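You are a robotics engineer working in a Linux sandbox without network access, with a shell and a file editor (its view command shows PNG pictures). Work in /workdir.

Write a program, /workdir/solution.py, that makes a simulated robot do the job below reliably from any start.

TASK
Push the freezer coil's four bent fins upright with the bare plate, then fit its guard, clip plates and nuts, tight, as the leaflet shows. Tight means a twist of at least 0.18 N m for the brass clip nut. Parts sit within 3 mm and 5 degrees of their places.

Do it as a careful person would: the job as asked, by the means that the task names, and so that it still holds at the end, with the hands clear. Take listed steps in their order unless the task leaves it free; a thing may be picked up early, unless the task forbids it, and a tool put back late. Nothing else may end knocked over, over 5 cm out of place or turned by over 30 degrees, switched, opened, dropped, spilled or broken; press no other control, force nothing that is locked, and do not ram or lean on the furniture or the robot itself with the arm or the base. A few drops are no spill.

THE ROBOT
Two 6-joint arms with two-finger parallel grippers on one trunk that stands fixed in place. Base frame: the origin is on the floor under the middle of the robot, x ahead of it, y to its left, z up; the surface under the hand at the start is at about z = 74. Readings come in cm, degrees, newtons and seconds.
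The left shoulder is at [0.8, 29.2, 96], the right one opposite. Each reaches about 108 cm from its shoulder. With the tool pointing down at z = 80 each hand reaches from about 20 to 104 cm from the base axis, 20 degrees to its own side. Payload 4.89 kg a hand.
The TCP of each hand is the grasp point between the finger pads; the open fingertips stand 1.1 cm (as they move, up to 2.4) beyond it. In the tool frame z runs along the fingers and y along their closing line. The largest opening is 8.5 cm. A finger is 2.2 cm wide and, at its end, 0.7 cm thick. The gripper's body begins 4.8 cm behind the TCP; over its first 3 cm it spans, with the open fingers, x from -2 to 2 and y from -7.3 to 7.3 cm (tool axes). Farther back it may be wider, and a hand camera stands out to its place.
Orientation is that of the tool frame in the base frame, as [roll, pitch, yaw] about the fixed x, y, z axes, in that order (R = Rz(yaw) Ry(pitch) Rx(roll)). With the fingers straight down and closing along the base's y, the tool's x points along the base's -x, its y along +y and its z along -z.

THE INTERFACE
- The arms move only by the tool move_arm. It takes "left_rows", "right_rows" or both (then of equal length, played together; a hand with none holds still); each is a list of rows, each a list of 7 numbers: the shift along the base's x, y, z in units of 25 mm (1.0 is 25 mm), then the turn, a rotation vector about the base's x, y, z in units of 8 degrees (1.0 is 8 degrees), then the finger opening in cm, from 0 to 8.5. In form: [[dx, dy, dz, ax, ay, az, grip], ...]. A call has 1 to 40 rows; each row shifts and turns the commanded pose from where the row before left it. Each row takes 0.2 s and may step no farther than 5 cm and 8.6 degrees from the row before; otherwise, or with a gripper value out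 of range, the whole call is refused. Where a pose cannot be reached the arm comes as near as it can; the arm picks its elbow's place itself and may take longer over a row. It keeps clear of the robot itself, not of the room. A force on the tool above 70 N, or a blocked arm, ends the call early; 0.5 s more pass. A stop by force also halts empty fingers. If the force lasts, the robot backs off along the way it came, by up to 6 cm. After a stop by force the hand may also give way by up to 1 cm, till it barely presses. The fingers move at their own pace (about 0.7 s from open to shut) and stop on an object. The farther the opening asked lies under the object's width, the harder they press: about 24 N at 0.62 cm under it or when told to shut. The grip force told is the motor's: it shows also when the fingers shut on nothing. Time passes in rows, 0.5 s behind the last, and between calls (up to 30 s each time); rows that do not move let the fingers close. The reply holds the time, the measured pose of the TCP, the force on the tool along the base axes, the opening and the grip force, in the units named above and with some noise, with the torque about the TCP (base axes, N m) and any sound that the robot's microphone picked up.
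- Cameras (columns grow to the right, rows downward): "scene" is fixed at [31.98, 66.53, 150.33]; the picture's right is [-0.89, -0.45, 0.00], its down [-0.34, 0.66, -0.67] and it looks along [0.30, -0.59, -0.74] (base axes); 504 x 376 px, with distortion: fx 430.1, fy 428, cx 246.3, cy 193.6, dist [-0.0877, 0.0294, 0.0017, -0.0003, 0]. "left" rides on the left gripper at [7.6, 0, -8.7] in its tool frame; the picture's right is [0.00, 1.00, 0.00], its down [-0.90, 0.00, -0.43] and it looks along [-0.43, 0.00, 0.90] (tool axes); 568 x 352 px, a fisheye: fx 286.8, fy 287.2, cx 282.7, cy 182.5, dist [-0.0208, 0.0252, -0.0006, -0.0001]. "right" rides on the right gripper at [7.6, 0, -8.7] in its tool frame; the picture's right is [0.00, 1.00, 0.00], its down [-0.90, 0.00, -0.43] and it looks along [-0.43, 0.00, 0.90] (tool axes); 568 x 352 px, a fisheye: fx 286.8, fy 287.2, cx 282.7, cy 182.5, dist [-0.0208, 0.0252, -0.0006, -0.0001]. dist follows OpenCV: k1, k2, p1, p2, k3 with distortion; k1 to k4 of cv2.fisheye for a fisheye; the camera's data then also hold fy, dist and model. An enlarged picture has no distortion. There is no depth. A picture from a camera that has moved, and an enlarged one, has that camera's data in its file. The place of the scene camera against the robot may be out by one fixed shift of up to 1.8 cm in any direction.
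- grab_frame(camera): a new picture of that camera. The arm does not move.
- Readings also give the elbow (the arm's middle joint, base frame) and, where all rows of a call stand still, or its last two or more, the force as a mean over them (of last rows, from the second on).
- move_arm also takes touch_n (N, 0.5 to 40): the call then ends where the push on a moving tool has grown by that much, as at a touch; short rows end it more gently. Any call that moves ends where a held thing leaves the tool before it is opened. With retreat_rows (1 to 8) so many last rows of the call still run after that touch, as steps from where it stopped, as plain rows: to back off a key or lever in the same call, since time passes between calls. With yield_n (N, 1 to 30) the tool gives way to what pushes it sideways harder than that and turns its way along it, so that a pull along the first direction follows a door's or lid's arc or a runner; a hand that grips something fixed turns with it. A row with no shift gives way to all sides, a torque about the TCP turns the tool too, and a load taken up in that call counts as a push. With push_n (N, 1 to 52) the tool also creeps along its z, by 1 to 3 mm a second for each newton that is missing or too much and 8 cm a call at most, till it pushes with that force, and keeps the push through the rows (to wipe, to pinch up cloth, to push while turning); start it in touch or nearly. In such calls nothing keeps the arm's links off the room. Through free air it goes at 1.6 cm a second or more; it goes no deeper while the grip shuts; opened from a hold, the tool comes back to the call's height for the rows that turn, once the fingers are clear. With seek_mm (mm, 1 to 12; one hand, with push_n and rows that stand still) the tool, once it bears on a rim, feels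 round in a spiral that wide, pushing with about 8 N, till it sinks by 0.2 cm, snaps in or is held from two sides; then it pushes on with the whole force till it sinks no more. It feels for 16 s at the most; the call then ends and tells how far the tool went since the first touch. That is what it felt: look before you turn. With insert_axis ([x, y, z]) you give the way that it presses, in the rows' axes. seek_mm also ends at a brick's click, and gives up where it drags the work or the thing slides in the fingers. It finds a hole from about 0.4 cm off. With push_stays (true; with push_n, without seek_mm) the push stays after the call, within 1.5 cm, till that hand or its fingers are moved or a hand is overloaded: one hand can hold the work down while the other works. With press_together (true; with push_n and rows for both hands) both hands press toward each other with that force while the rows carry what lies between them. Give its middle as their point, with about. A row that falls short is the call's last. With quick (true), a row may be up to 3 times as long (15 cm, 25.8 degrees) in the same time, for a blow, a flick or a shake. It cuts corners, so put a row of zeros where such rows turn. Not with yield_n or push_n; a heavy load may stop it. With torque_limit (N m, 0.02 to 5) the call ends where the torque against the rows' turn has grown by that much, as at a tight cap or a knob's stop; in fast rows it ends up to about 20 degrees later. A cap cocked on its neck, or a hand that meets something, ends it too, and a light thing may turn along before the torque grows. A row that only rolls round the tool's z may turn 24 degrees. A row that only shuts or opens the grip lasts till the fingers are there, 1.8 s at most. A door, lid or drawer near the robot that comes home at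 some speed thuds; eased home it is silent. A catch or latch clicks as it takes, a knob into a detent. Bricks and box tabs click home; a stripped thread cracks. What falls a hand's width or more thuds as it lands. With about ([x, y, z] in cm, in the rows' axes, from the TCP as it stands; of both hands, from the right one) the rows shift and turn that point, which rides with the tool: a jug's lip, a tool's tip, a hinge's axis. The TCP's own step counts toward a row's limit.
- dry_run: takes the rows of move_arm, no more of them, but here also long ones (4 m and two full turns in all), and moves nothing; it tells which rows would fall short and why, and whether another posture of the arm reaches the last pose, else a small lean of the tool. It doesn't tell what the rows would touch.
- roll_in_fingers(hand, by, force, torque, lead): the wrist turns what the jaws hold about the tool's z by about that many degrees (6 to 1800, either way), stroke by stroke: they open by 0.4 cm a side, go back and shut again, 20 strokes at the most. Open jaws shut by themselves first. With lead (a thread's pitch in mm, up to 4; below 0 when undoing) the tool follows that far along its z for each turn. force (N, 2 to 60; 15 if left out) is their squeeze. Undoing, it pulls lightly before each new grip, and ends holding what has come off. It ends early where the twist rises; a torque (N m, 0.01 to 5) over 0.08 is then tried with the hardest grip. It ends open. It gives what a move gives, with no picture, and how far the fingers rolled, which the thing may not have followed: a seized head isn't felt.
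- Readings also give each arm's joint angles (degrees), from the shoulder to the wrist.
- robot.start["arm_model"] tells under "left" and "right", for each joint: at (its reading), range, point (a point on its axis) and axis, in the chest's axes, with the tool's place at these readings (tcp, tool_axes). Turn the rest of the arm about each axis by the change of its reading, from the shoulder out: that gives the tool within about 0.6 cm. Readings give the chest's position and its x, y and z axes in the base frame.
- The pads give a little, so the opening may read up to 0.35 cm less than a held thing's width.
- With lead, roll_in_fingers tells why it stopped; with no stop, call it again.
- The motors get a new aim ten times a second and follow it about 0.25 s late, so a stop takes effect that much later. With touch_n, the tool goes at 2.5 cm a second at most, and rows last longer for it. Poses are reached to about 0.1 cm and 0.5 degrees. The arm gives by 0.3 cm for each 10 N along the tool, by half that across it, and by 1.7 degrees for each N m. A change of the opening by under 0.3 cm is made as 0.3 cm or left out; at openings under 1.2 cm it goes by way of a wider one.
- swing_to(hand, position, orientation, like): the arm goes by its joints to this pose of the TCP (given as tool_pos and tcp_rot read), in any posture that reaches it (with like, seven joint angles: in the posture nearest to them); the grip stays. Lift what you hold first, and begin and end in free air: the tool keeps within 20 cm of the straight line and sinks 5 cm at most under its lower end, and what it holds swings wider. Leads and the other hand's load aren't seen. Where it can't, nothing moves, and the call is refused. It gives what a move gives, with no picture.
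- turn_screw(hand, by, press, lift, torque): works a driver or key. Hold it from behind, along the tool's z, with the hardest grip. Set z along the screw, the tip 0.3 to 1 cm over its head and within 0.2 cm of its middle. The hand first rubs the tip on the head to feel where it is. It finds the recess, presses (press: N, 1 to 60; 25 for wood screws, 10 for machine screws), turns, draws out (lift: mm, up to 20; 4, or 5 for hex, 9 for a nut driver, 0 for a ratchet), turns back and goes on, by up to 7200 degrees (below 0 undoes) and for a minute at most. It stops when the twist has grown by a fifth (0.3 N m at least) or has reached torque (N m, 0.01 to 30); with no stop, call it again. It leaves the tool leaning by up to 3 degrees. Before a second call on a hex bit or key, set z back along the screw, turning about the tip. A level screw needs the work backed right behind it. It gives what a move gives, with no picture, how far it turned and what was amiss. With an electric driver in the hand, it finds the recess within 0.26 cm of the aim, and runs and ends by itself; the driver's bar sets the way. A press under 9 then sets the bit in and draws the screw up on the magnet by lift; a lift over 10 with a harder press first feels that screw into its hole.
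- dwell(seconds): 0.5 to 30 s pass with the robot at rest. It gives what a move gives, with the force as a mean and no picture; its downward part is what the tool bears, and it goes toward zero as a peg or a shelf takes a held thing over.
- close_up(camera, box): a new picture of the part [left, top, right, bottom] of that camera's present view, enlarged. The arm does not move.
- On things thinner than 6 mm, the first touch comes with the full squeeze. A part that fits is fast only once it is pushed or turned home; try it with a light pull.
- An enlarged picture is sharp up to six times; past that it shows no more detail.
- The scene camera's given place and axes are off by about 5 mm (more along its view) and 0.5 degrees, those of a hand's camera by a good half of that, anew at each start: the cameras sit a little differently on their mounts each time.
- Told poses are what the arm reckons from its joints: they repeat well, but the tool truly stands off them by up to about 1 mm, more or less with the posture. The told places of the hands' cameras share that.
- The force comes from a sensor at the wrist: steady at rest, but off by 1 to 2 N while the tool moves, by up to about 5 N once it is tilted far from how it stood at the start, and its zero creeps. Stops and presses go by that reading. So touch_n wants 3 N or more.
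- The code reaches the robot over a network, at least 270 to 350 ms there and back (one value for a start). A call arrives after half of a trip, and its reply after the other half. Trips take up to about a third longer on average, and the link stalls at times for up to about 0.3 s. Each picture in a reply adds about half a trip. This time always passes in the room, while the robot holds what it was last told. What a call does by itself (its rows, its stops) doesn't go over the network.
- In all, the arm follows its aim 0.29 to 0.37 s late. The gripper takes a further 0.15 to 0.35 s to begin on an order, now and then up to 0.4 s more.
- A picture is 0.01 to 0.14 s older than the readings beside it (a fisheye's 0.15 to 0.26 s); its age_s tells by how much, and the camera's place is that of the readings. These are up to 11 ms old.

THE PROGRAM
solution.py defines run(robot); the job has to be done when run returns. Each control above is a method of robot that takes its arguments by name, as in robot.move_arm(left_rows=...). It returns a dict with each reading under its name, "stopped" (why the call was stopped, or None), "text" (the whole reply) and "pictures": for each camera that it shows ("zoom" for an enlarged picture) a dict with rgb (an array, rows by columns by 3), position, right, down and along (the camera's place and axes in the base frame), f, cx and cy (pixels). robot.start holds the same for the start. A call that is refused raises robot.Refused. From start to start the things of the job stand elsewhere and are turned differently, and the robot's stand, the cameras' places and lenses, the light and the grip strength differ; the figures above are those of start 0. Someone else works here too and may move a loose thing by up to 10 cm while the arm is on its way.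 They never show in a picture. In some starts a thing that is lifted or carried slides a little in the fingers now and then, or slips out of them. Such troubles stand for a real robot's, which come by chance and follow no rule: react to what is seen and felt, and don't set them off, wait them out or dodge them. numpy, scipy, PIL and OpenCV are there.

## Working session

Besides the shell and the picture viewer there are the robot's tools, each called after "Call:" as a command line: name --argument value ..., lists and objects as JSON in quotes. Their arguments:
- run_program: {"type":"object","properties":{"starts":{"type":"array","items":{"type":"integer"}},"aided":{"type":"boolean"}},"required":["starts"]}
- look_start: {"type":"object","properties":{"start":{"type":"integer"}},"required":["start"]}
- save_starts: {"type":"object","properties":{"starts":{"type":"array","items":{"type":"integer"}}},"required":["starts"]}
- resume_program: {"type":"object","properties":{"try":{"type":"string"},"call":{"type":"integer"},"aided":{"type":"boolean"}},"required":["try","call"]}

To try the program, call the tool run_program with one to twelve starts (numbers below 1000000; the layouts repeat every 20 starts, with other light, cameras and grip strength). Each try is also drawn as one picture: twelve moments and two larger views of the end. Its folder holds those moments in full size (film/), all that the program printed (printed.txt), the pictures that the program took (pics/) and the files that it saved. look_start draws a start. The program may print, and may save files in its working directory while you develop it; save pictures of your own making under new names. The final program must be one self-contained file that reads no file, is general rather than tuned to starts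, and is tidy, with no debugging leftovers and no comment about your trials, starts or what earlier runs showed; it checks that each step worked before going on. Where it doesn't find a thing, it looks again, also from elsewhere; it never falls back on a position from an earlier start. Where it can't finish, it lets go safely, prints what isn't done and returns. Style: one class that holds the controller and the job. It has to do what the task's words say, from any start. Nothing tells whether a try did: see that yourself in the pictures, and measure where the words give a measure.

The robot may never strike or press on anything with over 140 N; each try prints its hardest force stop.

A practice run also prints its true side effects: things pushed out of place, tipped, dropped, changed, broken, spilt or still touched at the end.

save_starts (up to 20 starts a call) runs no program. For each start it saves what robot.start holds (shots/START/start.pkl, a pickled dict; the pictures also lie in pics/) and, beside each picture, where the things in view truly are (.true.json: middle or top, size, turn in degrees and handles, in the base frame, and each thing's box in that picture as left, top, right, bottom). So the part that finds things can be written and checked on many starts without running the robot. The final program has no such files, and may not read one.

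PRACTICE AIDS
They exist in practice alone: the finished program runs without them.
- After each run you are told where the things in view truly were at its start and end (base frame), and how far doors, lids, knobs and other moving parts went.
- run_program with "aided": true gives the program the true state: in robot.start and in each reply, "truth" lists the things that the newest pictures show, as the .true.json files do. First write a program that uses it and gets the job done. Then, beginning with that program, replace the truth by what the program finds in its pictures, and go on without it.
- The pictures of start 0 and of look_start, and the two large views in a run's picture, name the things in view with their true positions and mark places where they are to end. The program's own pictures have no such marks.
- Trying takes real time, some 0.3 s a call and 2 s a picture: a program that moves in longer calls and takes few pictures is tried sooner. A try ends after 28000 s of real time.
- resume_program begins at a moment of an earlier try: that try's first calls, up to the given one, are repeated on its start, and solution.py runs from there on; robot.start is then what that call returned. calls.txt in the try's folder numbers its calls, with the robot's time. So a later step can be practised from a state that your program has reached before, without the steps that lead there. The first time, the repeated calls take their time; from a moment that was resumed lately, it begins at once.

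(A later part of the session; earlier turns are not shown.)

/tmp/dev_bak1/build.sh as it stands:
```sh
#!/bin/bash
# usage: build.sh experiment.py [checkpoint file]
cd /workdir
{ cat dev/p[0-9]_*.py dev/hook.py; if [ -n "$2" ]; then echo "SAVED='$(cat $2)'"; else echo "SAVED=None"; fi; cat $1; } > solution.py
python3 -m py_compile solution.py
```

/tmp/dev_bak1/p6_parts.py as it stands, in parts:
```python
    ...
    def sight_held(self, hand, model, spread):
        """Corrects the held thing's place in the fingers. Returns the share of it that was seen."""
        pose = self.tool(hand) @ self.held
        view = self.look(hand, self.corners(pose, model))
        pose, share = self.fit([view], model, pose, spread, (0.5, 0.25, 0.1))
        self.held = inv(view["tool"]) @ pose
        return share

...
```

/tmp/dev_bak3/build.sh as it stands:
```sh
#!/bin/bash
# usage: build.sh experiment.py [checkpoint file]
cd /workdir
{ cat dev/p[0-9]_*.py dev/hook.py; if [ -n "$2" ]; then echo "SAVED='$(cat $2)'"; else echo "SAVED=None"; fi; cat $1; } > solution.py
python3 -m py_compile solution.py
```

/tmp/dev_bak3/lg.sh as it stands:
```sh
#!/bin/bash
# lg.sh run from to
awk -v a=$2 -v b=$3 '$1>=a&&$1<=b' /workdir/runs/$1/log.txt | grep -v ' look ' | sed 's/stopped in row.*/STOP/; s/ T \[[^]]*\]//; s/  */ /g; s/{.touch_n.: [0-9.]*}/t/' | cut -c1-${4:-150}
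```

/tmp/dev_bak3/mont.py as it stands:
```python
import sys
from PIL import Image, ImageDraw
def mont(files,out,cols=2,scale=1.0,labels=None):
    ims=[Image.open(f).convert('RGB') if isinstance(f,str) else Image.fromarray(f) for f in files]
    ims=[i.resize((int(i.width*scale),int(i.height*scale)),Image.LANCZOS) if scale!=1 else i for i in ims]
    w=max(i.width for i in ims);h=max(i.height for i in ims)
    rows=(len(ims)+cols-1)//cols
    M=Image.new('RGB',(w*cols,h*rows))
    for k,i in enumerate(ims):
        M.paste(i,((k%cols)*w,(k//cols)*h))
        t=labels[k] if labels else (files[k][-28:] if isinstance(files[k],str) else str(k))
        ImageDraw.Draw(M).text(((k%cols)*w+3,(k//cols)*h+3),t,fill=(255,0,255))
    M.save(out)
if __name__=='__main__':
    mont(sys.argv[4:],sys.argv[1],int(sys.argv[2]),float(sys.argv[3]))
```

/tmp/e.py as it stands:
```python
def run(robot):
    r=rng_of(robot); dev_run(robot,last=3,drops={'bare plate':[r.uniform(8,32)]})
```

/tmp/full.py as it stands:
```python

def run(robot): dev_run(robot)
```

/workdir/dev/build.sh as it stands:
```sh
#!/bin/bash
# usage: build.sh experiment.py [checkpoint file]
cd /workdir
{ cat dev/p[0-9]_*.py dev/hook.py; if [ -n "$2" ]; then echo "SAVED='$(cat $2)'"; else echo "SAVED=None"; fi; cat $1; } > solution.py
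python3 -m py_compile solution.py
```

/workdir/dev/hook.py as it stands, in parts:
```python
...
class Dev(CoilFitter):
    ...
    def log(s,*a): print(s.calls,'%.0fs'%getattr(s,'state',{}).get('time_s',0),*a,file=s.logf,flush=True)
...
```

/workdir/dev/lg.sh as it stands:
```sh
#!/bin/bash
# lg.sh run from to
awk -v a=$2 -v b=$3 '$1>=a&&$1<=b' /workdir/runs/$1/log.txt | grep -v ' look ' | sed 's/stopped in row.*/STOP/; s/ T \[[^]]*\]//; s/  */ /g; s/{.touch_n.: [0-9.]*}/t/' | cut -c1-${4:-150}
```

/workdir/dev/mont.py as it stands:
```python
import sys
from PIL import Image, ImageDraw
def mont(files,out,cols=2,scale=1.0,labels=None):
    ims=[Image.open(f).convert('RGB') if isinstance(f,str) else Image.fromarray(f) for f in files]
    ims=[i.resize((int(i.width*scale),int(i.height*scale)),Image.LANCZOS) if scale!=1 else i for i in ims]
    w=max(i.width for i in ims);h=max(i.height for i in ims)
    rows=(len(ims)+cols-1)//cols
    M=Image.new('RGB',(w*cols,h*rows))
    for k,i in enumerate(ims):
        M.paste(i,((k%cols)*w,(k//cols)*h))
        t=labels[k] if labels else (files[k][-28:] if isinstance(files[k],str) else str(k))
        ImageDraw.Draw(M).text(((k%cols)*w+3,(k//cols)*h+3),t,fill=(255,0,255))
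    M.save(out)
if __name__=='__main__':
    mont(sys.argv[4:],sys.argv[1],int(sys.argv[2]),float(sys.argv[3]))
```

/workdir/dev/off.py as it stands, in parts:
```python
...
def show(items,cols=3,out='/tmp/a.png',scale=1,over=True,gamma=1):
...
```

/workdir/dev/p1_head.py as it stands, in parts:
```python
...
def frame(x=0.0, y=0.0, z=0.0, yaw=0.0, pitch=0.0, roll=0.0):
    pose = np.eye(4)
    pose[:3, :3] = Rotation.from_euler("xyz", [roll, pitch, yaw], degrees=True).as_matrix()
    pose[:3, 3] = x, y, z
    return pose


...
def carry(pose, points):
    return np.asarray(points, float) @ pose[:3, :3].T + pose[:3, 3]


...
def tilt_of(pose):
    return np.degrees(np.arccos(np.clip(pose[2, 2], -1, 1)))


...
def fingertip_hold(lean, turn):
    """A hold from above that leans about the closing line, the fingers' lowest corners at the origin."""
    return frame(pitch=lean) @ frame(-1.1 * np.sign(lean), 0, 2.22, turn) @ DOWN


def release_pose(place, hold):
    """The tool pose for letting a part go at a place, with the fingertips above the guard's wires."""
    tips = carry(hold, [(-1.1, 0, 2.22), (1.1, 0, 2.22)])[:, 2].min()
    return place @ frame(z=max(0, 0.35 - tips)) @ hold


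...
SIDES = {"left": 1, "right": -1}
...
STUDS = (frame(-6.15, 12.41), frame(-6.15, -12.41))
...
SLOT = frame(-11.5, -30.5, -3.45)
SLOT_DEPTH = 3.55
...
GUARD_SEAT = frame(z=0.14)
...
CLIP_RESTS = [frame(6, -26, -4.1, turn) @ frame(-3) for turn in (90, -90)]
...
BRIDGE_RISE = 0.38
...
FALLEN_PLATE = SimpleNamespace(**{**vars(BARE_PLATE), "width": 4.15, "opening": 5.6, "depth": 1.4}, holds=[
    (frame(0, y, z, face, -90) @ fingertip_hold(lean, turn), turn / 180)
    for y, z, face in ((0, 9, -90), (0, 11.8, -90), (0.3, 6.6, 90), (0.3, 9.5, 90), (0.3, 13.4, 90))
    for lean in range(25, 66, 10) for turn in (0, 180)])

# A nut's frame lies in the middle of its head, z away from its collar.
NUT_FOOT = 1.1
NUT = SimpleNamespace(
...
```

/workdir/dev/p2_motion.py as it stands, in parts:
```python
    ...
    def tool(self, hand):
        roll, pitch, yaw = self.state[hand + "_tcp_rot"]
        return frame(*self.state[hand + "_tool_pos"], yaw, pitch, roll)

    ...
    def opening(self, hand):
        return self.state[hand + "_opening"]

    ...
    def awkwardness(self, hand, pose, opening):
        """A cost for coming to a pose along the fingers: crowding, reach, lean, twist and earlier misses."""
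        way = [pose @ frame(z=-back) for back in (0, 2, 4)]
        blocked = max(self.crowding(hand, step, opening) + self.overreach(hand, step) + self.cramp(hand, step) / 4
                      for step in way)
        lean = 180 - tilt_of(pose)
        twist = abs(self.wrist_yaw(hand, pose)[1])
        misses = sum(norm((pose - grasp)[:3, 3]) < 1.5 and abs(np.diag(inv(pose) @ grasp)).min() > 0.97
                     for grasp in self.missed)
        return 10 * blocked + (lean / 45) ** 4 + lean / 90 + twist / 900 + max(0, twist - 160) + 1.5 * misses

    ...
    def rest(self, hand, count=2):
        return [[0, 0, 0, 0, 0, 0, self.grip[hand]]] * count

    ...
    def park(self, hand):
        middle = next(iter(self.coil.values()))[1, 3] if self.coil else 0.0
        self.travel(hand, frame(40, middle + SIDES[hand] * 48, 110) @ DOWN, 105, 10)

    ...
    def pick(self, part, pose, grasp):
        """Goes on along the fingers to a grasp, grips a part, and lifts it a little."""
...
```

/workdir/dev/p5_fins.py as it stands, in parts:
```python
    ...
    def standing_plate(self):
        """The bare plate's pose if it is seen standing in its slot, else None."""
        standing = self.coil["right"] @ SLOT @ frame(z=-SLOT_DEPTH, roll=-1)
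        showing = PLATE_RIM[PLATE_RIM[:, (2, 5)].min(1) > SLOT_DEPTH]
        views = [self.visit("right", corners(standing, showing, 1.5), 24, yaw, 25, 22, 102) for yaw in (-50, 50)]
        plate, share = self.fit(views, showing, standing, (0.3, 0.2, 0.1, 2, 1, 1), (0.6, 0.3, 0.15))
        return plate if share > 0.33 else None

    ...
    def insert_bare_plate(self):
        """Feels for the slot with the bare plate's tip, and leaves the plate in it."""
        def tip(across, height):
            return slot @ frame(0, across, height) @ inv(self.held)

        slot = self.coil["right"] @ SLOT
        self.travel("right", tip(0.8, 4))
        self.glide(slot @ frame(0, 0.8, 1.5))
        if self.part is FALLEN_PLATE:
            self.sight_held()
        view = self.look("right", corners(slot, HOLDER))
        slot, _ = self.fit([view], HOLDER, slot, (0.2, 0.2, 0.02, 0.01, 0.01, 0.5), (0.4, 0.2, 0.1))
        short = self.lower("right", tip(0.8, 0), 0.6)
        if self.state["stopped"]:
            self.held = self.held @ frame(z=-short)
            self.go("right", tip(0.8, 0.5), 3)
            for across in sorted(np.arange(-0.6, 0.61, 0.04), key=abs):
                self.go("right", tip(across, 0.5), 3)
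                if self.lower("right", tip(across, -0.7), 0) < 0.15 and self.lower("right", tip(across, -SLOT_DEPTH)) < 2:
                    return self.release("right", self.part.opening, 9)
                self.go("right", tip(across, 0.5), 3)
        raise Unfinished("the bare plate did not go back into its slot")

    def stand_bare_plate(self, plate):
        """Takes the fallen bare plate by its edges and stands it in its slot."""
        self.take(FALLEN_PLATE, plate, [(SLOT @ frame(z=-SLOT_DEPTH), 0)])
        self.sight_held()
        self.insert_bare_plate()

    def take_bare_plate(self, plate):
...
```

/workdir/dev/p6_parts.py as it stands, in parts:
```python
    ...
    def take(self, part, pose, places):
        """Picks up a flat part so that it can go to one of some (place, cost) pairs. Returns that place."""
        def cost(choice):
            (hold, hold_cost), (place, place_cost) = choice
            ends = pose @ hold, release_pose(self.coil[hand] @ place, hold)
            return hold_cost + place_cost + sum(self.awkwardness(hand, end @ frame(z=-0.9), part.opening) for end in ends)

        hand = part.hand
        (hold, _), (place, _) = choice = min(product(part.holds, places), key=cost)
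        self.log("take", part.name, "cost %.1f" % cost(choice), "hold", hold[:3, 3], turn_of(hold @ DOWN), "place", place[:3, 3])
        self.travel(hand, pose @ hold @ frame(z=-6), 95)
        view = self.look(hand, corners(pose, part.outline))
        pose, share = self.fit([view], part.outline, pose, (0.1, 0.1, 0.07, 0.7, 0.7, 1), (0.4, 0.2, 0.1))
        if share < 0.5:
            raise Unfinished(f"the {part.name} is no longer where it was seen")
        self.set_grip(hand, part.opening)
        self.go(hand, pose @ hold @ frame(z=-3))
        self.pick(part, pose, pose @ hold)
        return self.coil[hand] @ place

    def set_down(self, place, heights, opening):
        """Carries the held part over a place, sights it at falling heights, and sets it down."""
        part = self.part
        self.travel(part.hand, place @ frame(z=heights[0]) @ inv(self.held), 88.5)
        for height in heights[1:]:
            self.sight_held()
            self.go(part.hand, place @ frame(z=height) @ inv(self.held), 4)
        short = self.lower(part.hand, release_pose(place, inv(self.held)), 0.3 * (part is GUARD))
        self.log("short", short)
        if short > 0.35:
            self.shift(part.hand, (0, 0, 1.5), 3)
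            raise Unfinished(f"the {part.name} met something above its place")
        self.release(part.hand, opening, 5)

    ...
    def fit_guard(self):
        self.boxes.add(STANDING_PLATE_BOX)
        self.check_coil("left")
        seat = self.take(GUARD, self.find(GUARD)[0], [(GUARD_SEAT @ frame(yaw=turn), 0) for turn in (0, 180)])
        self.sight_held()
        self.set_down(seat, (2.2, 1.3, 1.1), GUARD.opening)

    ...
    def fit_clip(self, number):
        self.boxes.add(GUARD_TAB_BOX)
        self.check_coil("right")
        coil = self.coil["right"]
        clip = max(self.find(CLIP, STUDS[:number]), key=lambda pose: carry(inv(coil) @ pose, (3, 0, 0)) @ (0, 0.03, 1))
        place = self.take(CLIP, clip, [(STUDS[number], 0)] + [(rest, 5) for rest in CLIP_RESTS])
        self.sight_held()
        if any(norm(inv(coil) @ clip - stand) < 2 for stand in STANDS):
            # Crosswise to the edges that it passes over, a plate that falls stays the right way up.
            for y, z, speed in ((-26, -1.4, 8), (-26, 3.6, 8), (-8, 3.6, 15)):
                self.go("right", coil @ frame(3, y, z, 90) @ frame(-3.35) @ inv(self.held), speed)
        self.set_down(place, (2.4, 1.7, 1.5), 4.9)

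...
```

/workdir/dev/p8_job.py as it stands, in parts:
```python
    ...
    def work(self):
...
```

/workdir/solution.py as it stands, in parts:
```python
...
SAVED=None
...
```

```bash
cd /workdir && for k in 101 102 104; do echo == $k; grep -E "MISHAP|INJECTED|locate|take|REGRIP" runs/022_start$k/log.txt | cut -c1-130 | head -12; done; grep -E "INJECTED|REGRIP" runs/022_start10[035]/log.txt; grep -h "fit ? " runs/022*/log.txt | grep -o "share [0-9.]*" | sort | tr '\n' ' ' | sed 's/share//g'; cat > /tmp/s.py <<'E'
exec(open('/workdir/dev/off.py').read())
show([('022_start101',23),('022_start102',23),('022_start104',23),('022_start101',24),('022_start102',24),('022_start100',23)],3,scale=0.6)
E
timeout 100 python3 /tmp/s.py
```

```text
== 101
70 150s INJECTED bare plate [-11.37 -26.08  12.12]
71 152s REGRIP
71 152s MISHAP the bare plate slipped out of the fingers
91 201s locate bare plate [(0.89, [-12.7, -21.2, -6.6], 90), (0.68, [-12.7, -21.2, -6.3], 90), (0.6, [2.3, -21.5, -3.8], 90), (0.5
91 201s take bare plate cost 17.2 hold [-0.    2.48  8.94] [-50.54  50.54  79.33] place [-11.5 -30.5  -7. ]
97 221s MISHAP the fingers met something on their way to the bare plate
114 260s locate bare plate [(0.89, [-12.8, -21.2, -6.6], 90), (0.88, [-12.8, -21.2, -6.6], 90), (0.75, [-12.7, -21.2, -6.4], 90), 
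114 260s take bare plate cost 18.6 hold [-0.    2.48  8.94] [-50.54  50.54  79.33] place [-11.5 -30.5  -7. ]
119 278s MISHAP the fingers met something on their way to the bare plate
136 317s locate bare plate [(0.9, [-12.8, -21.2, -6.6], 90), (0.89, [-12.8, -21.2, -6.6], 90), (0.75, [-12.7, -21.2, -6.4], 90), (
136 317s take bare plate cost 20.3 hold [-0.    2.48  8.94] [-50.54  50.54  79.33] place [-11.5 -30.5  -7. ]
141 335s MISHAP the fingers met something on their way to the bare plate
== 102
72 159s INJECTED bare plate [ -1.87 -14.96  12.16]
73 161s REGRIP
73 161s MISHAP the bare plate slipped out of the fingers
93 210s locate bare plate [(0.85, [-11.3, -19.4, -6.7], 90), (0.81, [3.0, -21.5, -3.9], 90), (0.76, [3.1, -21.5, -3.9], 90), (0.75
93 210s take bare plate cost 4.1 hold [-0.    2.35  9.79] [-35.18  35.18  84.92] place [-11.5 -30.5  -7. ]
99 229s MISHAP the fingers met something on their way to the bare plate
116 270s locate bare plate [(0.82, [3.0, -21.5, -3.9], 90), (0.7, [3.1, -21.5, -3.9], 90), (0.65, [-11.3, -19.4, -7.1], 90), (0.6,
116 270s take bare plate cost 4.1 hold [-0.    2.35 12.59] [-35.18  35.18  84.92] place [-11.5 -30.5  -7. ]
121 286s MISHAP the fingers met something on their way to the bare plate
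138 327s locate bare plate [(0.85, [-11.3, -19.4, -6.7], 90), (0.7, [3.0, -21.5, -3.9], 90), (0.69, [3.1, -30.5, -3.9], 90), (0.68
138 327s take bare plate cost 5.6 hold [-0.    2.35  9.79] [-35.18  35.18  84.92] place [-11.5 -30.5  -7. ]
143 343s MISHAP the fingers met something on their way to the bare plate
== 104
71 150s INJECTED bare plate [ -1.97 -14.47  12.06]
72 153s REGRIP
72 153s MISHAP the bare plate slipped out of the fingers
92 200s locate bare plate [(0.92, [-13.2, -21.2, -6.7], 90), (0.72, [3.0, -30.5, -3.9], 90), (0.68, [3.0, -21.5, -3.9], 90), (0.52
92 200s take bare plate cost 14.7 hold [-0.    2.48  8.94] [-50.54  50.54  79.33] place [-11.5 -30.5  -7. ]
94 211s MISHAP the right hand did not arrive (out of reach)
111 248s locate bare plate [(0.9, [-13.2, -21.2, -6.7], 90), (0.75, [3.0, -30.5, -3.9], 90), (0.74, [3.0, -30.5, -3.9], 90), (0.72
111 248s take bare plate cost 14.6 hold [-0.    2.48  8.94] [-50.54  50.54  79.33] place [-11.5 -30.5  -7. ]
113 259s MISHAP the right hand did not arrive (out of reach)
130 296s locate bare plate [(0.91, [-13.2, -21.2, -6.7], 90), (0.76, [3.0, -30.5, -3.9], 90), (0.73, [3.0, -21.5, -3.9], 90), (0.5
130 296s take bare plate cost 14.5 hold [-0.    2.48  8.94] [-50.54  50.54  79.33] place [-11.5 -30.5  -7. ]
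132 306s MISHAP the right hand did not arrive (out of reach)
runs/022_start100/log.txt:72 158s INJECTED bare plate [ -2.03 -14.62  12.23]
runs/022_start100/log.txt:73 161s REGRIP
runs/022_start103/log.txt:70 149s INJECTED bare plate [-11.49 -28.45  12.07]
runs/022_start103/log.txt:71 151s REGRIP
runs/022_start105/log.txt:71 162s INJECTED bare plate [ -2.08 -12.51  11.72]
runs/022_start105/log.txt:72 164s REGRIP
 0.12  0.14  0.15  0.15  0.16  0.16  0.16  0.17  0.17  0.17  0.19  0.19  0.20  0.20  0.20  0.22  0.22  0.24  0.24  0.26  0.26  0.51  0.54  0.57  0.59  0.61  0.61  0.62  0.64  0.69  0.76  0.80 
```

View /tmp/a.png

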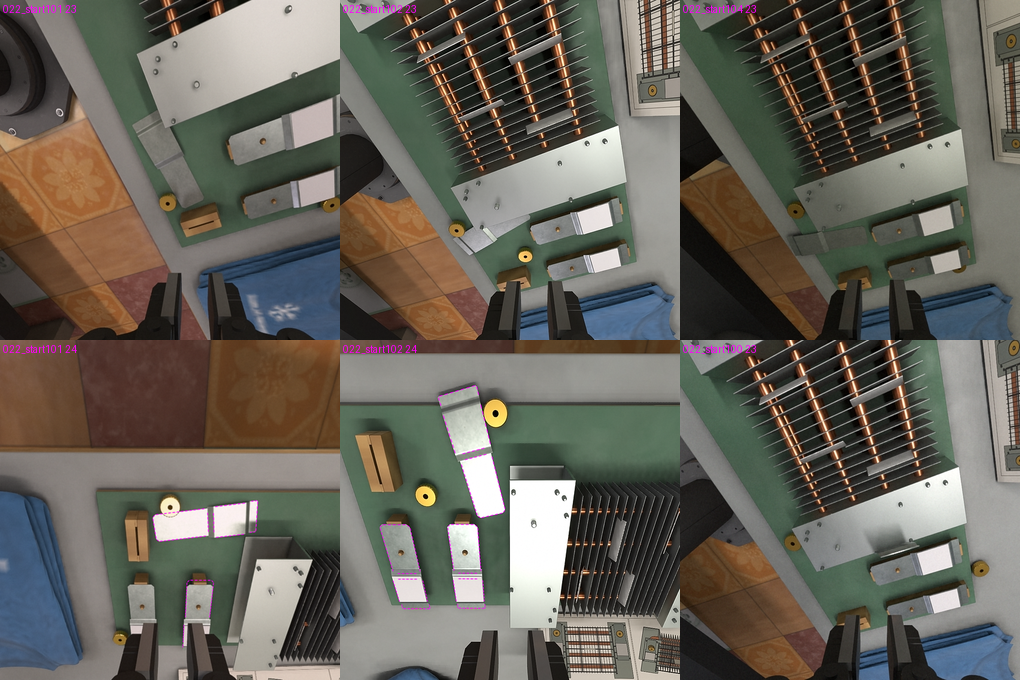

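```bash
cd /workdir && python3 - <<'E'
def sub(f,a,b,n=1):
    s=open(f).read(); assert s.count(a)==n,(f,a,s.count(a)); open(f,'w').write(s.replace(a,b))
f='dev/p1_head.py'
sub(f,'''    tips = carry(hold, [(-1.1, 0, 2.22), (1.1, 0, 2.22)])[:, 2].min()
    return place @ frame(z=max(0, 0.35 - tips)) @ hold''','''    tips = carry(place @ hold, [(-1.1, 0, 2.22), (1.1, 0, 2.22)])[:, 2].min()
    return frame(z=max(0, place[2, 3] + 0.35 - tips)) @ place @ hold''')
s=open(f).read()
a=s.index('    (frame(0, y, z, face, -90)'); b=s.index("\n# A nut's frame")
open(f,'w').write(s[:a]+'''    (frame(0, y, z, face, -90) @ fingertip_hold(lean, turn), turn / 180 + z / 10)
    for face, y, places in ((-90, 0, (8.6, 11.8)), (90, 0.3, (6.6, 9.5, 13.4))) for z in places
    for lean in (-30, -15, 0, 15, 30, 45, 60) for turn in (0, 180)])
PLATE_RESTS = [frame(-1.5, -4, 0.05, 0, 0, 90), frame(-1.5, -4, 0.45, 180, 0, -90)]
'''+s[b:])
sub('dev/p5_fins.py','share > 0.33','share > 0.38')
sub('dev/p5_fins.py','''        """Takes the fallen bare plate by its edges and stands it in its slot."""
        self.take(FALLEN_PLATE, plate, [(SLOT @ frame(z=-SLOT_DEPTH), 0)])
        self.sight_held()
        self.insert_bare_plate()
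''','''        """Takes the fallen bare plate by its edges, and stands it in its slot or lays it where that is easier."""
        place = self.take(FALLEN_PLATE, plate, [(SLOT @ frame(z=-SLOT_DEPTH), 0)] + [(rest, 2) for rest in PLATE_RESTS])
        if tilt_of(place) < 45:
            self.insert_bare_plate()
        else:
            self.set_down(place, (3, 2.5), 5.0)
''')
f='dev/p6_parts.py'
sub(f,'''        self.pick(part, pose, pose @ hold)
''','''        self.pick(part, pose, pose @ hold)
        self.sight_held()
''')
sub(f,'''        self.sight_held()
        self.set_down(seat''','''        self.set_down(seat''')
sub(f,'''        self.sight_held()
        if any(''','''        if any(''')
sub(f,'place @ frame(z=heights[0]) @','frame(z=heights[0]) @ place @')
sub(f,'place @ frame(z=height) @','frame(z=height) @ place @')
sub('dev/p2_motion.py','''        misses = sum(norm((pose - grasp)[:3, 3]) < 1.5 and abs(np.diag(inv(pose) @ grasp)).min() > 0.97
                     for grasp in self.missed)
''','''        misses = sum(1 + (abs(np.diag(inv(pose) @ grasp)).min() > 0.97)
                     for grasp in self.missed if norm((pose - grasp)[:3, 3]) < 1.5)
''')
sub('dev/p2_motion.py',' + 1.5 * misses',' + misses')
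E
cat > /tmp/s.py <<'E'
exec(open('/workdir/dev/off.py').read())
for r in PLATE_RESTS: print(carry(r,[(0,0,0),(0,BRIDGE_RISE,10),(0,0,14.35)]))
E
python3 /tmp/s.py; echo "def run(robot): dev_run(robot,last=3)" > /tmp/e3.py
cat >> dev/hook.py <<'E'
def dev_resume(robot,**k):
    s=Dev(robot,SAVED); s.__dict__.update(k); s.aim={h:s.tool(h) for h in SIDES}; s.grip={h:min(8.5,s.opening(h)) for h in SIDES}
    try: s.work()
    except Stop: s.park('left'); s.park('right'); print('STOP')
    print(s.calls,s.state['time_s'])
E
echo "def run(robot): dev_resume(robot,last=3,bent=[])" > /tmp/e.py; dev/build.sh /tmp/e.py runs/022_start102/ck_2.txt; dev/lg.sh 022_start102 73 78
```

```text
[[ -1.5   -4.     0.05]
 [ -1.5  -14.     0.43]
 [ -1.5  -18.35   0.05]]
[[ -1.5   -4.     0.45]
 [ -1.5  -14.     0.07]
 [ -1.5  -18.35   0.45]]
73 159s . move r [ 65.79 -14.75 94.11] [179.6 -0.2 175.9] F [0.4, -0.4, 0.4] op 0.0 15.9 
73 161s REGRIP
73 161s MISHAP the bare plate slipped out of the fingers
74 161s . move r [ 65.79 -14.75 94.11] [179.6 -0.2 175.9] F [0.2, -0.3, 0.2] op 1.41 0.1 
75 164s . move r [ 65.77 -14.81 98.11] [179.6 -0.2 175.9] F [-0.1, 0.4, -0.3] op 1.41 0.0 
76 166s . move r [ 65.76 -14.77 105.08] [179.6 -0.2 175.9] F [0.3, 0.2, -0.1] op 1.41 0.0 
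77 168s . move l [ 40.02 48.04 113.51] [ 179.9 -0.2 -180. ] F [0.1, -0.1, 0.1] op 8.51 0.0 
78 173s . move l [ 39.93 47.98 109.96] [ 179.9 -0.1 -180. ] F [-0.2, -0.1, 0.7] op 8.51 0.0 
```

Call:
resume_program --try "022_start102" --call 77

```text
start 102: the program ran to its end; ended at 1060 s after 375 calls; force stops 0; side effects: none; picture: runs/023_start102/film.png
truly, at the start (base frame, cm): wire guard middle [68.2, 34.1, 76.2], turned -139.0 degrees; padded clip plate middle [70.1, -21.6, 78.0], turned -4.0 degrees; padded clip plate middle [69.5, -30.6, 78.0], turned -4.0 degrees; brass clip nut middle [51.2, -15.5, 75.7], turned 126.0 degrees; brass clip nut middle [59.4, -25.3, 75.7], turned 160.0 degrees; first bent freezer fin middle [64.7, 5.0, 80.7], turned to 22.0 degrees (shut 0.0, open 33.0); third bent freezer fin middle [65.4, -1.4, 80.7], turned to 22.0 degrees (shut 0.0, open 33.0); standing bare plate middle [55.0, -29.2, 82.1], turned 86.0 degrees; second bent freezer fin middle [73.1, 1.0, 80.7], turned to 22.0 degrees (shut 0.0, open 33.0); folded work shirt middle [64.8, -57.2, 76.9], turned -93.0 degrees; freezer coil middle [68.8, 0.0, 78.9], turned -94.0 degrees; fourth bent freezer fin middle [71.9, -5.5, 80.7], turned to 22.0 degrees (shut 0.0, open 33.0); folded work shirt middle [66.5, -56.9, 74.9], turned -96.0 degrees; green kit board middle [66.3, 0.2, 76.2], turned -94.0 degrees
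truly, at the end (base frame, cm): wire guard middle [68.2, 34.1, 76.2], turned -139.0 degrees; padded clip plate middle [70.1, -21.8, 78.0], turned -5.0 degrees; padded clip plate middle [69.5, -30.6, 78.0], turned -4.0 degrees; brass clip nut middle [51.2, -15.4, 75.7], turned 125.0 degrees; brass clip nut middle [59.4, -25.3, 75.7], turned 160.0 degrees; folded work shirt middle [64.8, -57.2, 76.9], turned -93.0 degrees; folded work shirt middle [66.5, -56.9, 74.9], turned -96.0 degrees
truly, parts that move: first bent freezer fin turns from 0 (shut) to 33 (open) degrees: 22 at the start, 22 to 22 on the way, 22 at the end; third bent freezer fin turns from 0 (shut) to 33 (open) degrees: 22 at the start, 22 to 22 on the way, 22 at the end; second bent freezer fin turns from 0 (shut) to 33 (open) degrees: 22 at the start, 22 to 22 on the way, 22 at the end; fourth bent freezer fin turns from 0 (shut) to 33 (open) degrees: 22 at the start, 22 to 22 on the way, 22 at the end
Not done: straightening the fins and putting the bare plate back; fitting the guard; fitting the left clip plate; fitting the right clip plate; tightening the left nut; tightening the right nut.
425 1060.1
```

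```bash
cd /workdir && grep -E "MISHAP|INJECTED|locate|take|REGRIP|short" runs/023_start102/log.txt | cut -c1-170 | head -30; cat dev/p6_parts.py | head -40
```

```text
67 212s locate bare plate [(0.91, [-11.3, -19.3, -6.8], 90), (0.7, [3.1, -21.5, -3.9], 90), (0.68, [3.1, -30.5, -3.9], 90), (0.64, [2.4, -30.5, -3.9], 90), (0.61, [3.1, -
67 212s take bare plate cost 3.9 hold [-0.    2.22  8.6 ] [-69.28  69.28  69.28] place [-1.5  -4.    0.05]
83 251s short 0.019511229556451768
108 312s locate bare plate [(0.89, [-1.4, -11.3, 0.3], 90), (0.64, [3.1, -21.6, -3.8], 91), (0.61, [2.5, -21.6, -3.8], 91), (0.57, [2.3, -21.6, -3.8], 91), (0.56, [2.6, -
108 312s take bare plate cost 3.1 hold [-0.    2.22  8.6 ] [-69.28 -69.28 -69.28] place [-1.5  -4.    0.05]
124 351s short -0.047631025444890014
150 410s locate bare plate [(0.9, [-1.5, -11.2, 0.3], 90), (0.63, [3.0, -30.5, -3.7], 91), (0.57, [2.3, -21.6, -3.8], 91), (0.53, [-1.5, -10.2, 0.3], 89), (0.35, [-15.4, 
150 410s take bare plate cost 3.1 hold [-0.    2.22  8.6 ] [-69.28 -69.28 -69.28] place [-1.5  -4.    0.05]
165 447s short -0.028934361908577486
191 506s locate bare plate [(0.91, [-1.5, -11.2, 0.3], 90), (0.6, [3.0, -21.6, -3.8], 86), (0.59, [2.6, -30.5, -3.8], 89), (0.57, [2.3, -21.6, -3.8], 91), (0.55, [2.3, -2
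191 506s take bare plate cost 3.1 hold [-0.    2.22  8.6 ] [-69.28 -69.28 -69.28] place [-1.5  -4.    0.05]
207 546s short 0.027885835241460395
232 603s locate bare plate [(0.84, [-1.5, -11.2, 0.3], 90), (0.82, [-1.5, -11.2, 0.3], 90), (0.81, [-1.5, -11.2, 0.3], 90), (0.69, [3.1, -30.5, -3.9], 90), (0.65, [-1.5, 
232 603s take bare plate cost 3.1 hold [-0.    2.22  8.6 ] [-69.28 -69.28 -69.28] place [-1.5  -4.    0.05]
248 643s short -0.005178583271876044
274 702s locate bare plate [(0.88, [-1.5, -11.2, 0.3], 90), (0.74, [3.0, -30.5, -3.9], 90), (0.68, [2.3, -21.6, -3.9], 90), (0.59, [2.3, -21.6, -3.9], 91), (0.36, [-15.4,
274 702s take bare plate cost 3.1 hold [-0.    2.22  8.6 ] [-69.28 -69.28 -69.28] place [-1.5  -4.    0.05]
289 739s short -0.05002821119915416
315 799s locate bare plate [(0.9, [-1.5, -11.2, 0.3], 90), (0.74, [-1.5, -11.2, -0.0], 90), (0.72, [3.1, -21.7, -3.9], 90), (0.67, [3.1, -30.5, -3.8], 90), (0.62, [2.3, -
315 799s take bare plate cost 3.1 hold [-0.    2.22  8.6 ] [-69.28 -69.28 -69.28] place [-1.5  -4.    0.05]
331 839s short -0.03939578385304265
356 896s locate bare plate [(0.92, [-1.5, -11.2, 0.3], 90), (0.76, [3.1, -30.5, -3.9], 90), (0.74, [3.1, -21.6, -3.9], 90), (0.7, [3.1, -21.6, -3.9], 90), (0.63, [2.4, -2
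356 896s take bare plate cost 3.1 hold [-0.    2.22  8.6 ] [-69.28 -69.28 -69.28] place [-1.5  -4.    0.05]
372 935s short 0.012535721094577984
397 993s locate bare plate [(0.9, [-1.5, -11.2, 0.3], 90), (0.64, [3.1, -21.6, -3.8], 90), (0.61, [2.4, -21.6, -3.8], 91), (0.57, [2.7, -30.5, -3.8], 89), (0.54, [2.6, -3
397 993s take bare plate cost 3.1 hold [-0.    2.22  8.6 ] [-69.28 -69.28 -69.28] place [-1.5  -4.    0.05]
413 1032s short 0.05602160009845607
    # ---- The guard and the clip plates

    def take(self, part, pose, places):
        """Picks up a flat part so that it can go to one of some (place, cost) pairs. Returns that place."""
        def cost(choice):
            (hold, hold_cost), (place, place_cost) = choice
            ends = pose @ hold, release_pose(self.coil[hand] @ place, hold)
            return hold_cost + place_cost + sum(self.awkwardness(hand, end @ frame(z=-0.9), part.opening) for end in ends)

        hand = part.hand
        (hold, _), (place, _) = choice = min(product(part.holds, places), key=cost)
        self.log("take", part.name, "cost %.1f" % cost(choice), "hold", hold[:3, 3], turn_of(hold @ DOWN), "place", place[:3, 3])
        self.travel(hand, pose @ hold @ frame(z=-6), 95)
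        view = self.look(hand, corners(pose, part.outline))
        pose, share = self.fit([view], part.outline, pose, (0.1, 0.1, 0.07, 0.7, 0.7, 1), (0.4, 0.2, 0.1))
        if share < 0.5:
            raise Unfinished(f"the {part.name} is no longer where it was seen")
        self.set_grip(hand, part.opening)
        self.go(hand, pose @ hold @ frame(z=-3))
        self.pick(part, pose, pose @ hold)
        self.sight_held()
        return self.coil[hand] @ place

    def set_down(self, place, heights, opening):
        """Carries the held part over a place, sights it at falling heights, and sets it down."""
        part = self.part
        self.travel(part.hand, frame(z=heights[0]) @ place @ inv(self.held), 88.5)
        for height in heights[1:]:
            self.sight_held()
            self.go(part.hand, frame(z=height) @ place @ inv(self.held), 4)
        short = self.lower(part.hand, release_pose(place, inv(self.held)), 0.3 * (part is GUARD))
        self.log("short", short)
        if short > 0.35:
            self.shift(part.hand, (0, 0, 1.5), 3)
            raise Unfinished(f"the {part.name} met something above its place")
        self.release(part.hand, opening, 5)

    def seated(self, part, seat, distance):
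        """Whether the camera sees a part in its seat."""
        seat = self.coil[part.hand] @ seat
```

```bash
cd /workdir && python3 - <<'E'
def sub(f,a,b,n=1):
    s=open(f).read(); assert s.count(a)==n,(f,a,s.count(a)); open(f,'w').write(s.replace(a,b))
f='dev/p6_parts.py'
s=open(f).read()
a=s.index('    def take('); b=s.index('        self.log("take"')
open(f,'w').write(s[:a]+'''    def take(self, part, pose, goals, rests=()):
        """Picks up a flat part for one of some goals or, if that is too awkward, for a rest. Returns that place."""
        def cost(choice):
            (hold, hold_cost), (place, place_cost) = choice
            ends = pose @ hold, release_pose(coil @ place, hold)
            return hold_cost + place_cost + sum(self.awkwardness(hand, end @ frame(z=-0.9), part.opening) for end in ends)

        hand, coil = part.hand, self.coil[part.hand]
        places = [(goal, 0) for goal in goals] + [(rest, 4) for rest in rests if norm(coil @ rest - pose) > 2]
        (hold, _), (place, _) = choice = min(product(part.holds, places), key=cost)
'''+s[b:])
sub(f,'        return self.coil[hand] @ place\n','        return coil @ place\n')
sub(f,'[(GUARD_SEAT @ frame(yaw=turn), 0) for turn in (0, 180)]','[GUARD_SEAT, GUARD_SEAT @ frame(yaw=180)]')
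sub(f,'[(STUDS[number], 0)] + [(rest, 5) for rest in CLIP_RESTS]','[STUDS[number]], CLIP_RESTS')
sub('dev/p5_fins.py','[(SLOT @ frame(z=-SLOT_DEPTH), 0)] + [(rest, 2) for rest in PLATE_RESTS]','[SLOT @ frame(z=-SLOT_DEPTH)], PLATE_RESTS')
E
dev/build.sh /tmp/e.py runs/022_start104/ck_2.txt; dev/lg.sh 022_start104 72 77
```

```text
72 150s . move r [ 48.13 -17.2 94.04] [179.4 -0.5 179.5] F [0.8, -0.2, -0.1] op 0.0 26.2 
72 153s REGRIP
72 153s MISHAP the bare plate slipped out of the fingers
73 153s . move r [ 48.13 -17.2 94.04] [179.4 -0.5 179.5] F [0.5, -0.1, -0.1] op 1.4 0.0 
74 155s . move r [ 48.17 -17.17 98.01] [179.4 -0.5 179.5] F [0.8, 0.3, -0.2] op 1.4 0.0 
75 158s . move r [ 48.17 -17.18 105.01] [179.4 -0.5 179.5] F [0.0, 0.2, -0.5] op 1.4 0.1 
76 160s . move l [ 39.92 45.22 113.53] [ 179.8 0. -179.9] F [-0.1, 0.0, -0.4] op 8.51 0.0 
77 165s . move l [ 39.99 45.24 110.01] [ 179.8 0. -179.9] F [0.1, 0.5, -0.3] op 8.51 0.0 
```

Call:
resume_program --try "022_start104" --call 76

```text
start 104: the program ran to its end; ended at 473 s after 127 calls; force stops 0; side effects: none; picture: runs/024_start104/film.png
truly, at the start (base frame, cm): wire guard middle [48.1, 23.8, 76.2], turned -1.0 degrees; padded clip plate middle [53.0, -24.3, 78.0], turned -1.0 degrees; padded clip plate middle [52.9, -33.3, 78.0], turned -1.0 degrees; brass clip nut middle [58.2, -37.3, 75.7], turned -171.0 degrees; brass clip nut middle [35.2, -15.9, 75.7], turned -40.0 degrees; second bent freezer fin middle [54.5, -1.5, 80.7], turned to 22.0 degrees (shut 0.0, open 33.0); first bent freezer fin middle [45.9, 1.9, 80.7], turned to 22.0 degrees (shut 0.0, open 33.0); third bent freezer fin middle [47.0, -4.5, 80.7], turned to 22.0 degrees (shut 0.0, open 33.0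); fourth bent freezer fin middle [53.8, -8.2, 80.7], turned to 22.0 degrees (shut 0.0, open 33.0); freezer coil middle [50.3, -2.8, 78.9], turned -91.0 degrees; freezer coil leaflet middle [75.8, 1.7, 87.3], turned -89.0 degrees; standing bare plate middle [38.4, -32.8, 82.1], turned 89.0 degrees; green kit board middle [47.8, -2.8, 76.2], turned -91.0 degrees; folded work shirt middle [49.9, -60.2, 76.9], turned -89.0 degrees; folded work shirt middle [51.6, -59.7, 74.9], turned -92.0 degrees
truly, at the end (base frame, cm): wire guard middle [48.1, 23.8, 76.2], turned -1.0 degrees; padded clip plate middle [53.0, -24.3, 78.0], turned -1.0 degrees; padded clip plate middle [52.9, -33.3, 78.0], turned -1.0 degrees; brass clip nut middle [58.2, -37.3, 75.7], turned -171.0 degrees; brass clip nut middle [35.2, -15.9, 75.7], turned -40.0 degrees; standing bare plate middle [38.4, -32.8, 82.1], turned 89.0 degrees; folded work shirt middle [49.9, -60.2, 76.9], turned -89.0 degrees; folded work shirt middle [51.6, -59.7, 74.9], turned -92.0 degrees; short return bend middle [64.0, 50.7, 76.7], turned -91.0 degrees; short return bend middle [64.1, 58.3, 76.7], turned -91.0 degrees; short return bend middle [69.5, 50.7, 76.7], turned -91.0 degrees
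truly, parts that move: second bent freezer fin turns from 0 (shut) to 33 (open) degrees: 22 at the start, 22 to 22 on the way, 22 at the end; first bent freezer fin turns from 0 (shut) to 33 (open) degrees: 22 at the start, 22 to 22 on the way, 22 at the end; third bent freezer fin turns from 0 (shut) to 33 (open) degrees: 22 at the start, 22 to 22 on the way, 22 at the end; fourth bent freezer fin turns from 0 (shut) to 33 (open) degrees: 22 at the start, 22 to 22 on the way, 22 at the end
Mishap: a part slipped out of the fingers.
STOP
176 472.7
```

```bash
cd /workdir && grep -E "MISHAP|take|short|left the" runs/024_start104/log.txt | cut -c1-150; n=$(grep MISHAP runs/024_start104/log.txt | cut -d' ' -f1); dev/lg.sh 024_start104 $((n-7)) $n 140; dev/build.sh /tmp/full.py
```

```text
56 176s    . move r  [ 34.93 -35.46 102.02] [-180.    25.  -154.9] F [0.9, 1.0, -0.2] T [-0.08, 0.12, -0.05] op 1.4 0.0  ["right hand out of reach, ap
57 180s    . move r  [ 35.   -35.54 101.92] [ 180.    24.9 -154.9] F [0.8, 0.5, -0.4] T [-0.02, 0.1, -0.03] op 1.4 0.0  ["right hand out of reach, app
66 202s take bare plate cost 5.5 hold [-0.    2.22 11.8 ] [-69.28 -69.28 -69.28] place [-1.5  -4.    0.05]
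75 230s    . move r  [ 32.25 -23.07  79.45] [-179.7    0.2   -8.9] F [-0.2, 0.6, 0.1] T [-0.08, -0.05, -0.01] op 3.47 0.1 stopped in row 6 (right hand
75 231s MISHAP a part slipped out of the fingers
84 254s    . move r  [ 34.97 -35.47 102.01] [ 179.9   25.  -153.9] F [1.1, 1.5, -0.9] T [-0.1, 0.12, -0.07] op 4.88 0.1  ["right hand out of reach, ap
85 257s    . move r  [ 35.02 -35.57 101.9 ] [-180.    25.  -153.4] F [1.3, 1.0, -0.6] T [-0.07, 0.17, -0.04] op 4.88 0.0  ["right hand out of reach, a
92 268s    . move r  [ 35.12 -35.56 102.01] [-179.8   25.1 -153.7] F [0.8, 1.1, 0.0] T [-0.09, 0.13, -0.05] op 4.88 0.1  ["right hand out of reach, ap
93 272s    . move r  [ 35.05 -35.6  101.91] [-179.8   25.  -153.2] F [1.3, 0.9, -0.3] T [-0.04, 0.18, -0.02] op 4.88 0.0  ["right hand out of reach, a
102 293s take bare plate cost 5.5 hold [-0.    2.43  8.11] [-58.11 -58.11 -75.73] place [-1.5  -4.    0.05]
118 343s short 0.04570866221104934
126 358s    . move r  [ 35.02 -35.5  102.02] [ 180.    25.2 -155.3] F [1.3, 1.4, -0.2] T [-0.11, 0.18, -0.06] op 5.04 0.0  ["right hand out of reach, 
127 361s    . move r  [ 35.03 -35.51 101.91] [-180.    25.2 -154.8] F [1.4, 1.6, -0.1] T [-0.15, 0.19, -0.07] op 5.04 0.1  ["right hand out of reach, 
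134 372s    . move r  [ 35.01 -35.47 101.96] [-179.9   24.8 -154.2] F [1.3, 1.2, 0.0] T [-0.09, 0.19, -0.05] op 5.04 0.0  ["right hand out of reach, a
135 375s    . move r  [ 35.08 -35.55 101.86] [-179.9   24.8 -153.8] F [0.9, 1.2, -0.8] T [-0.08, 0.09, -0.06] op 5.04 0.1  ["right hand out of reach, 
144 397s take bare plate cost 4.1 hold [-0.    2.35  9.39] [-35.18 -35.18 -84.92] place [-11.5 -30.5  -7. ]
172 463s    . move r  [ 35.01 -35.4  101.99] [-179.9   25.2 -155. ] F [1.0, 1.5, -0.3] T [-0.15, 0.13, -0.08] op 5.59 0.0  ["right hand out of reach, 
173 466s    . move r  [ 35.08 -35.49 101.86] [-179.9   25.2 -154.5] F [0.9, 1.4, 0.0] T [-0.14, 0.12, -0.08] op 5.59 0.1  ["right hand out of reach, a
68 214s . move r [ 32.19 -23.15 83.24] [-179.4 -0.2 -8.9] F [0.0, 0.2, 0.0] op 1.4 0.0 
69 217s fit BARE_PLATE [22] share 0.90 at [ 43.93 -24.97 75.18] yaw -152.23 step [ 0. 0.05 -0.03] [-0.47 -0.09 0.18] 
70 217s . move r [ 32.19 -23.14 83.24] [-179.4 -0.2 -8.9] F [0.1, 0.4, 0.2] op 5.59 0.1 
71 220s . move r [ 32.28 -23.1 80.4 ] [-179.7 0.2 -8.9] F [-0.2, 0.7, 0.5] op 5.59 0.1 
72 222s . move r t [ 32.35 -23.07 76.89] [-179.7 0.2 -8.9] F [0.3, -0.1, 0.6] op 5.57 0.0 STOP
73 226s . move r [ 32.35 -23.08 76.98] [-179.7 0.2 -8.9] F [-0.5, 0.3, 0.2] op 5.59 0.1 
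74 227s . move r [ 32.35 -23.03 77.12] [-179.9 0.1 -8.9] F [1.4, 1.1, 0.8] op 4.49 29.2 
75 230s . move r [ 32.25 -23.07 79.45] [-179.7 0.2 -8.9] F [-0.2, 0.6, 0.1] op 3.47 0.1 STOP
75 231s MISHAP a part slipped out of the fingers
```

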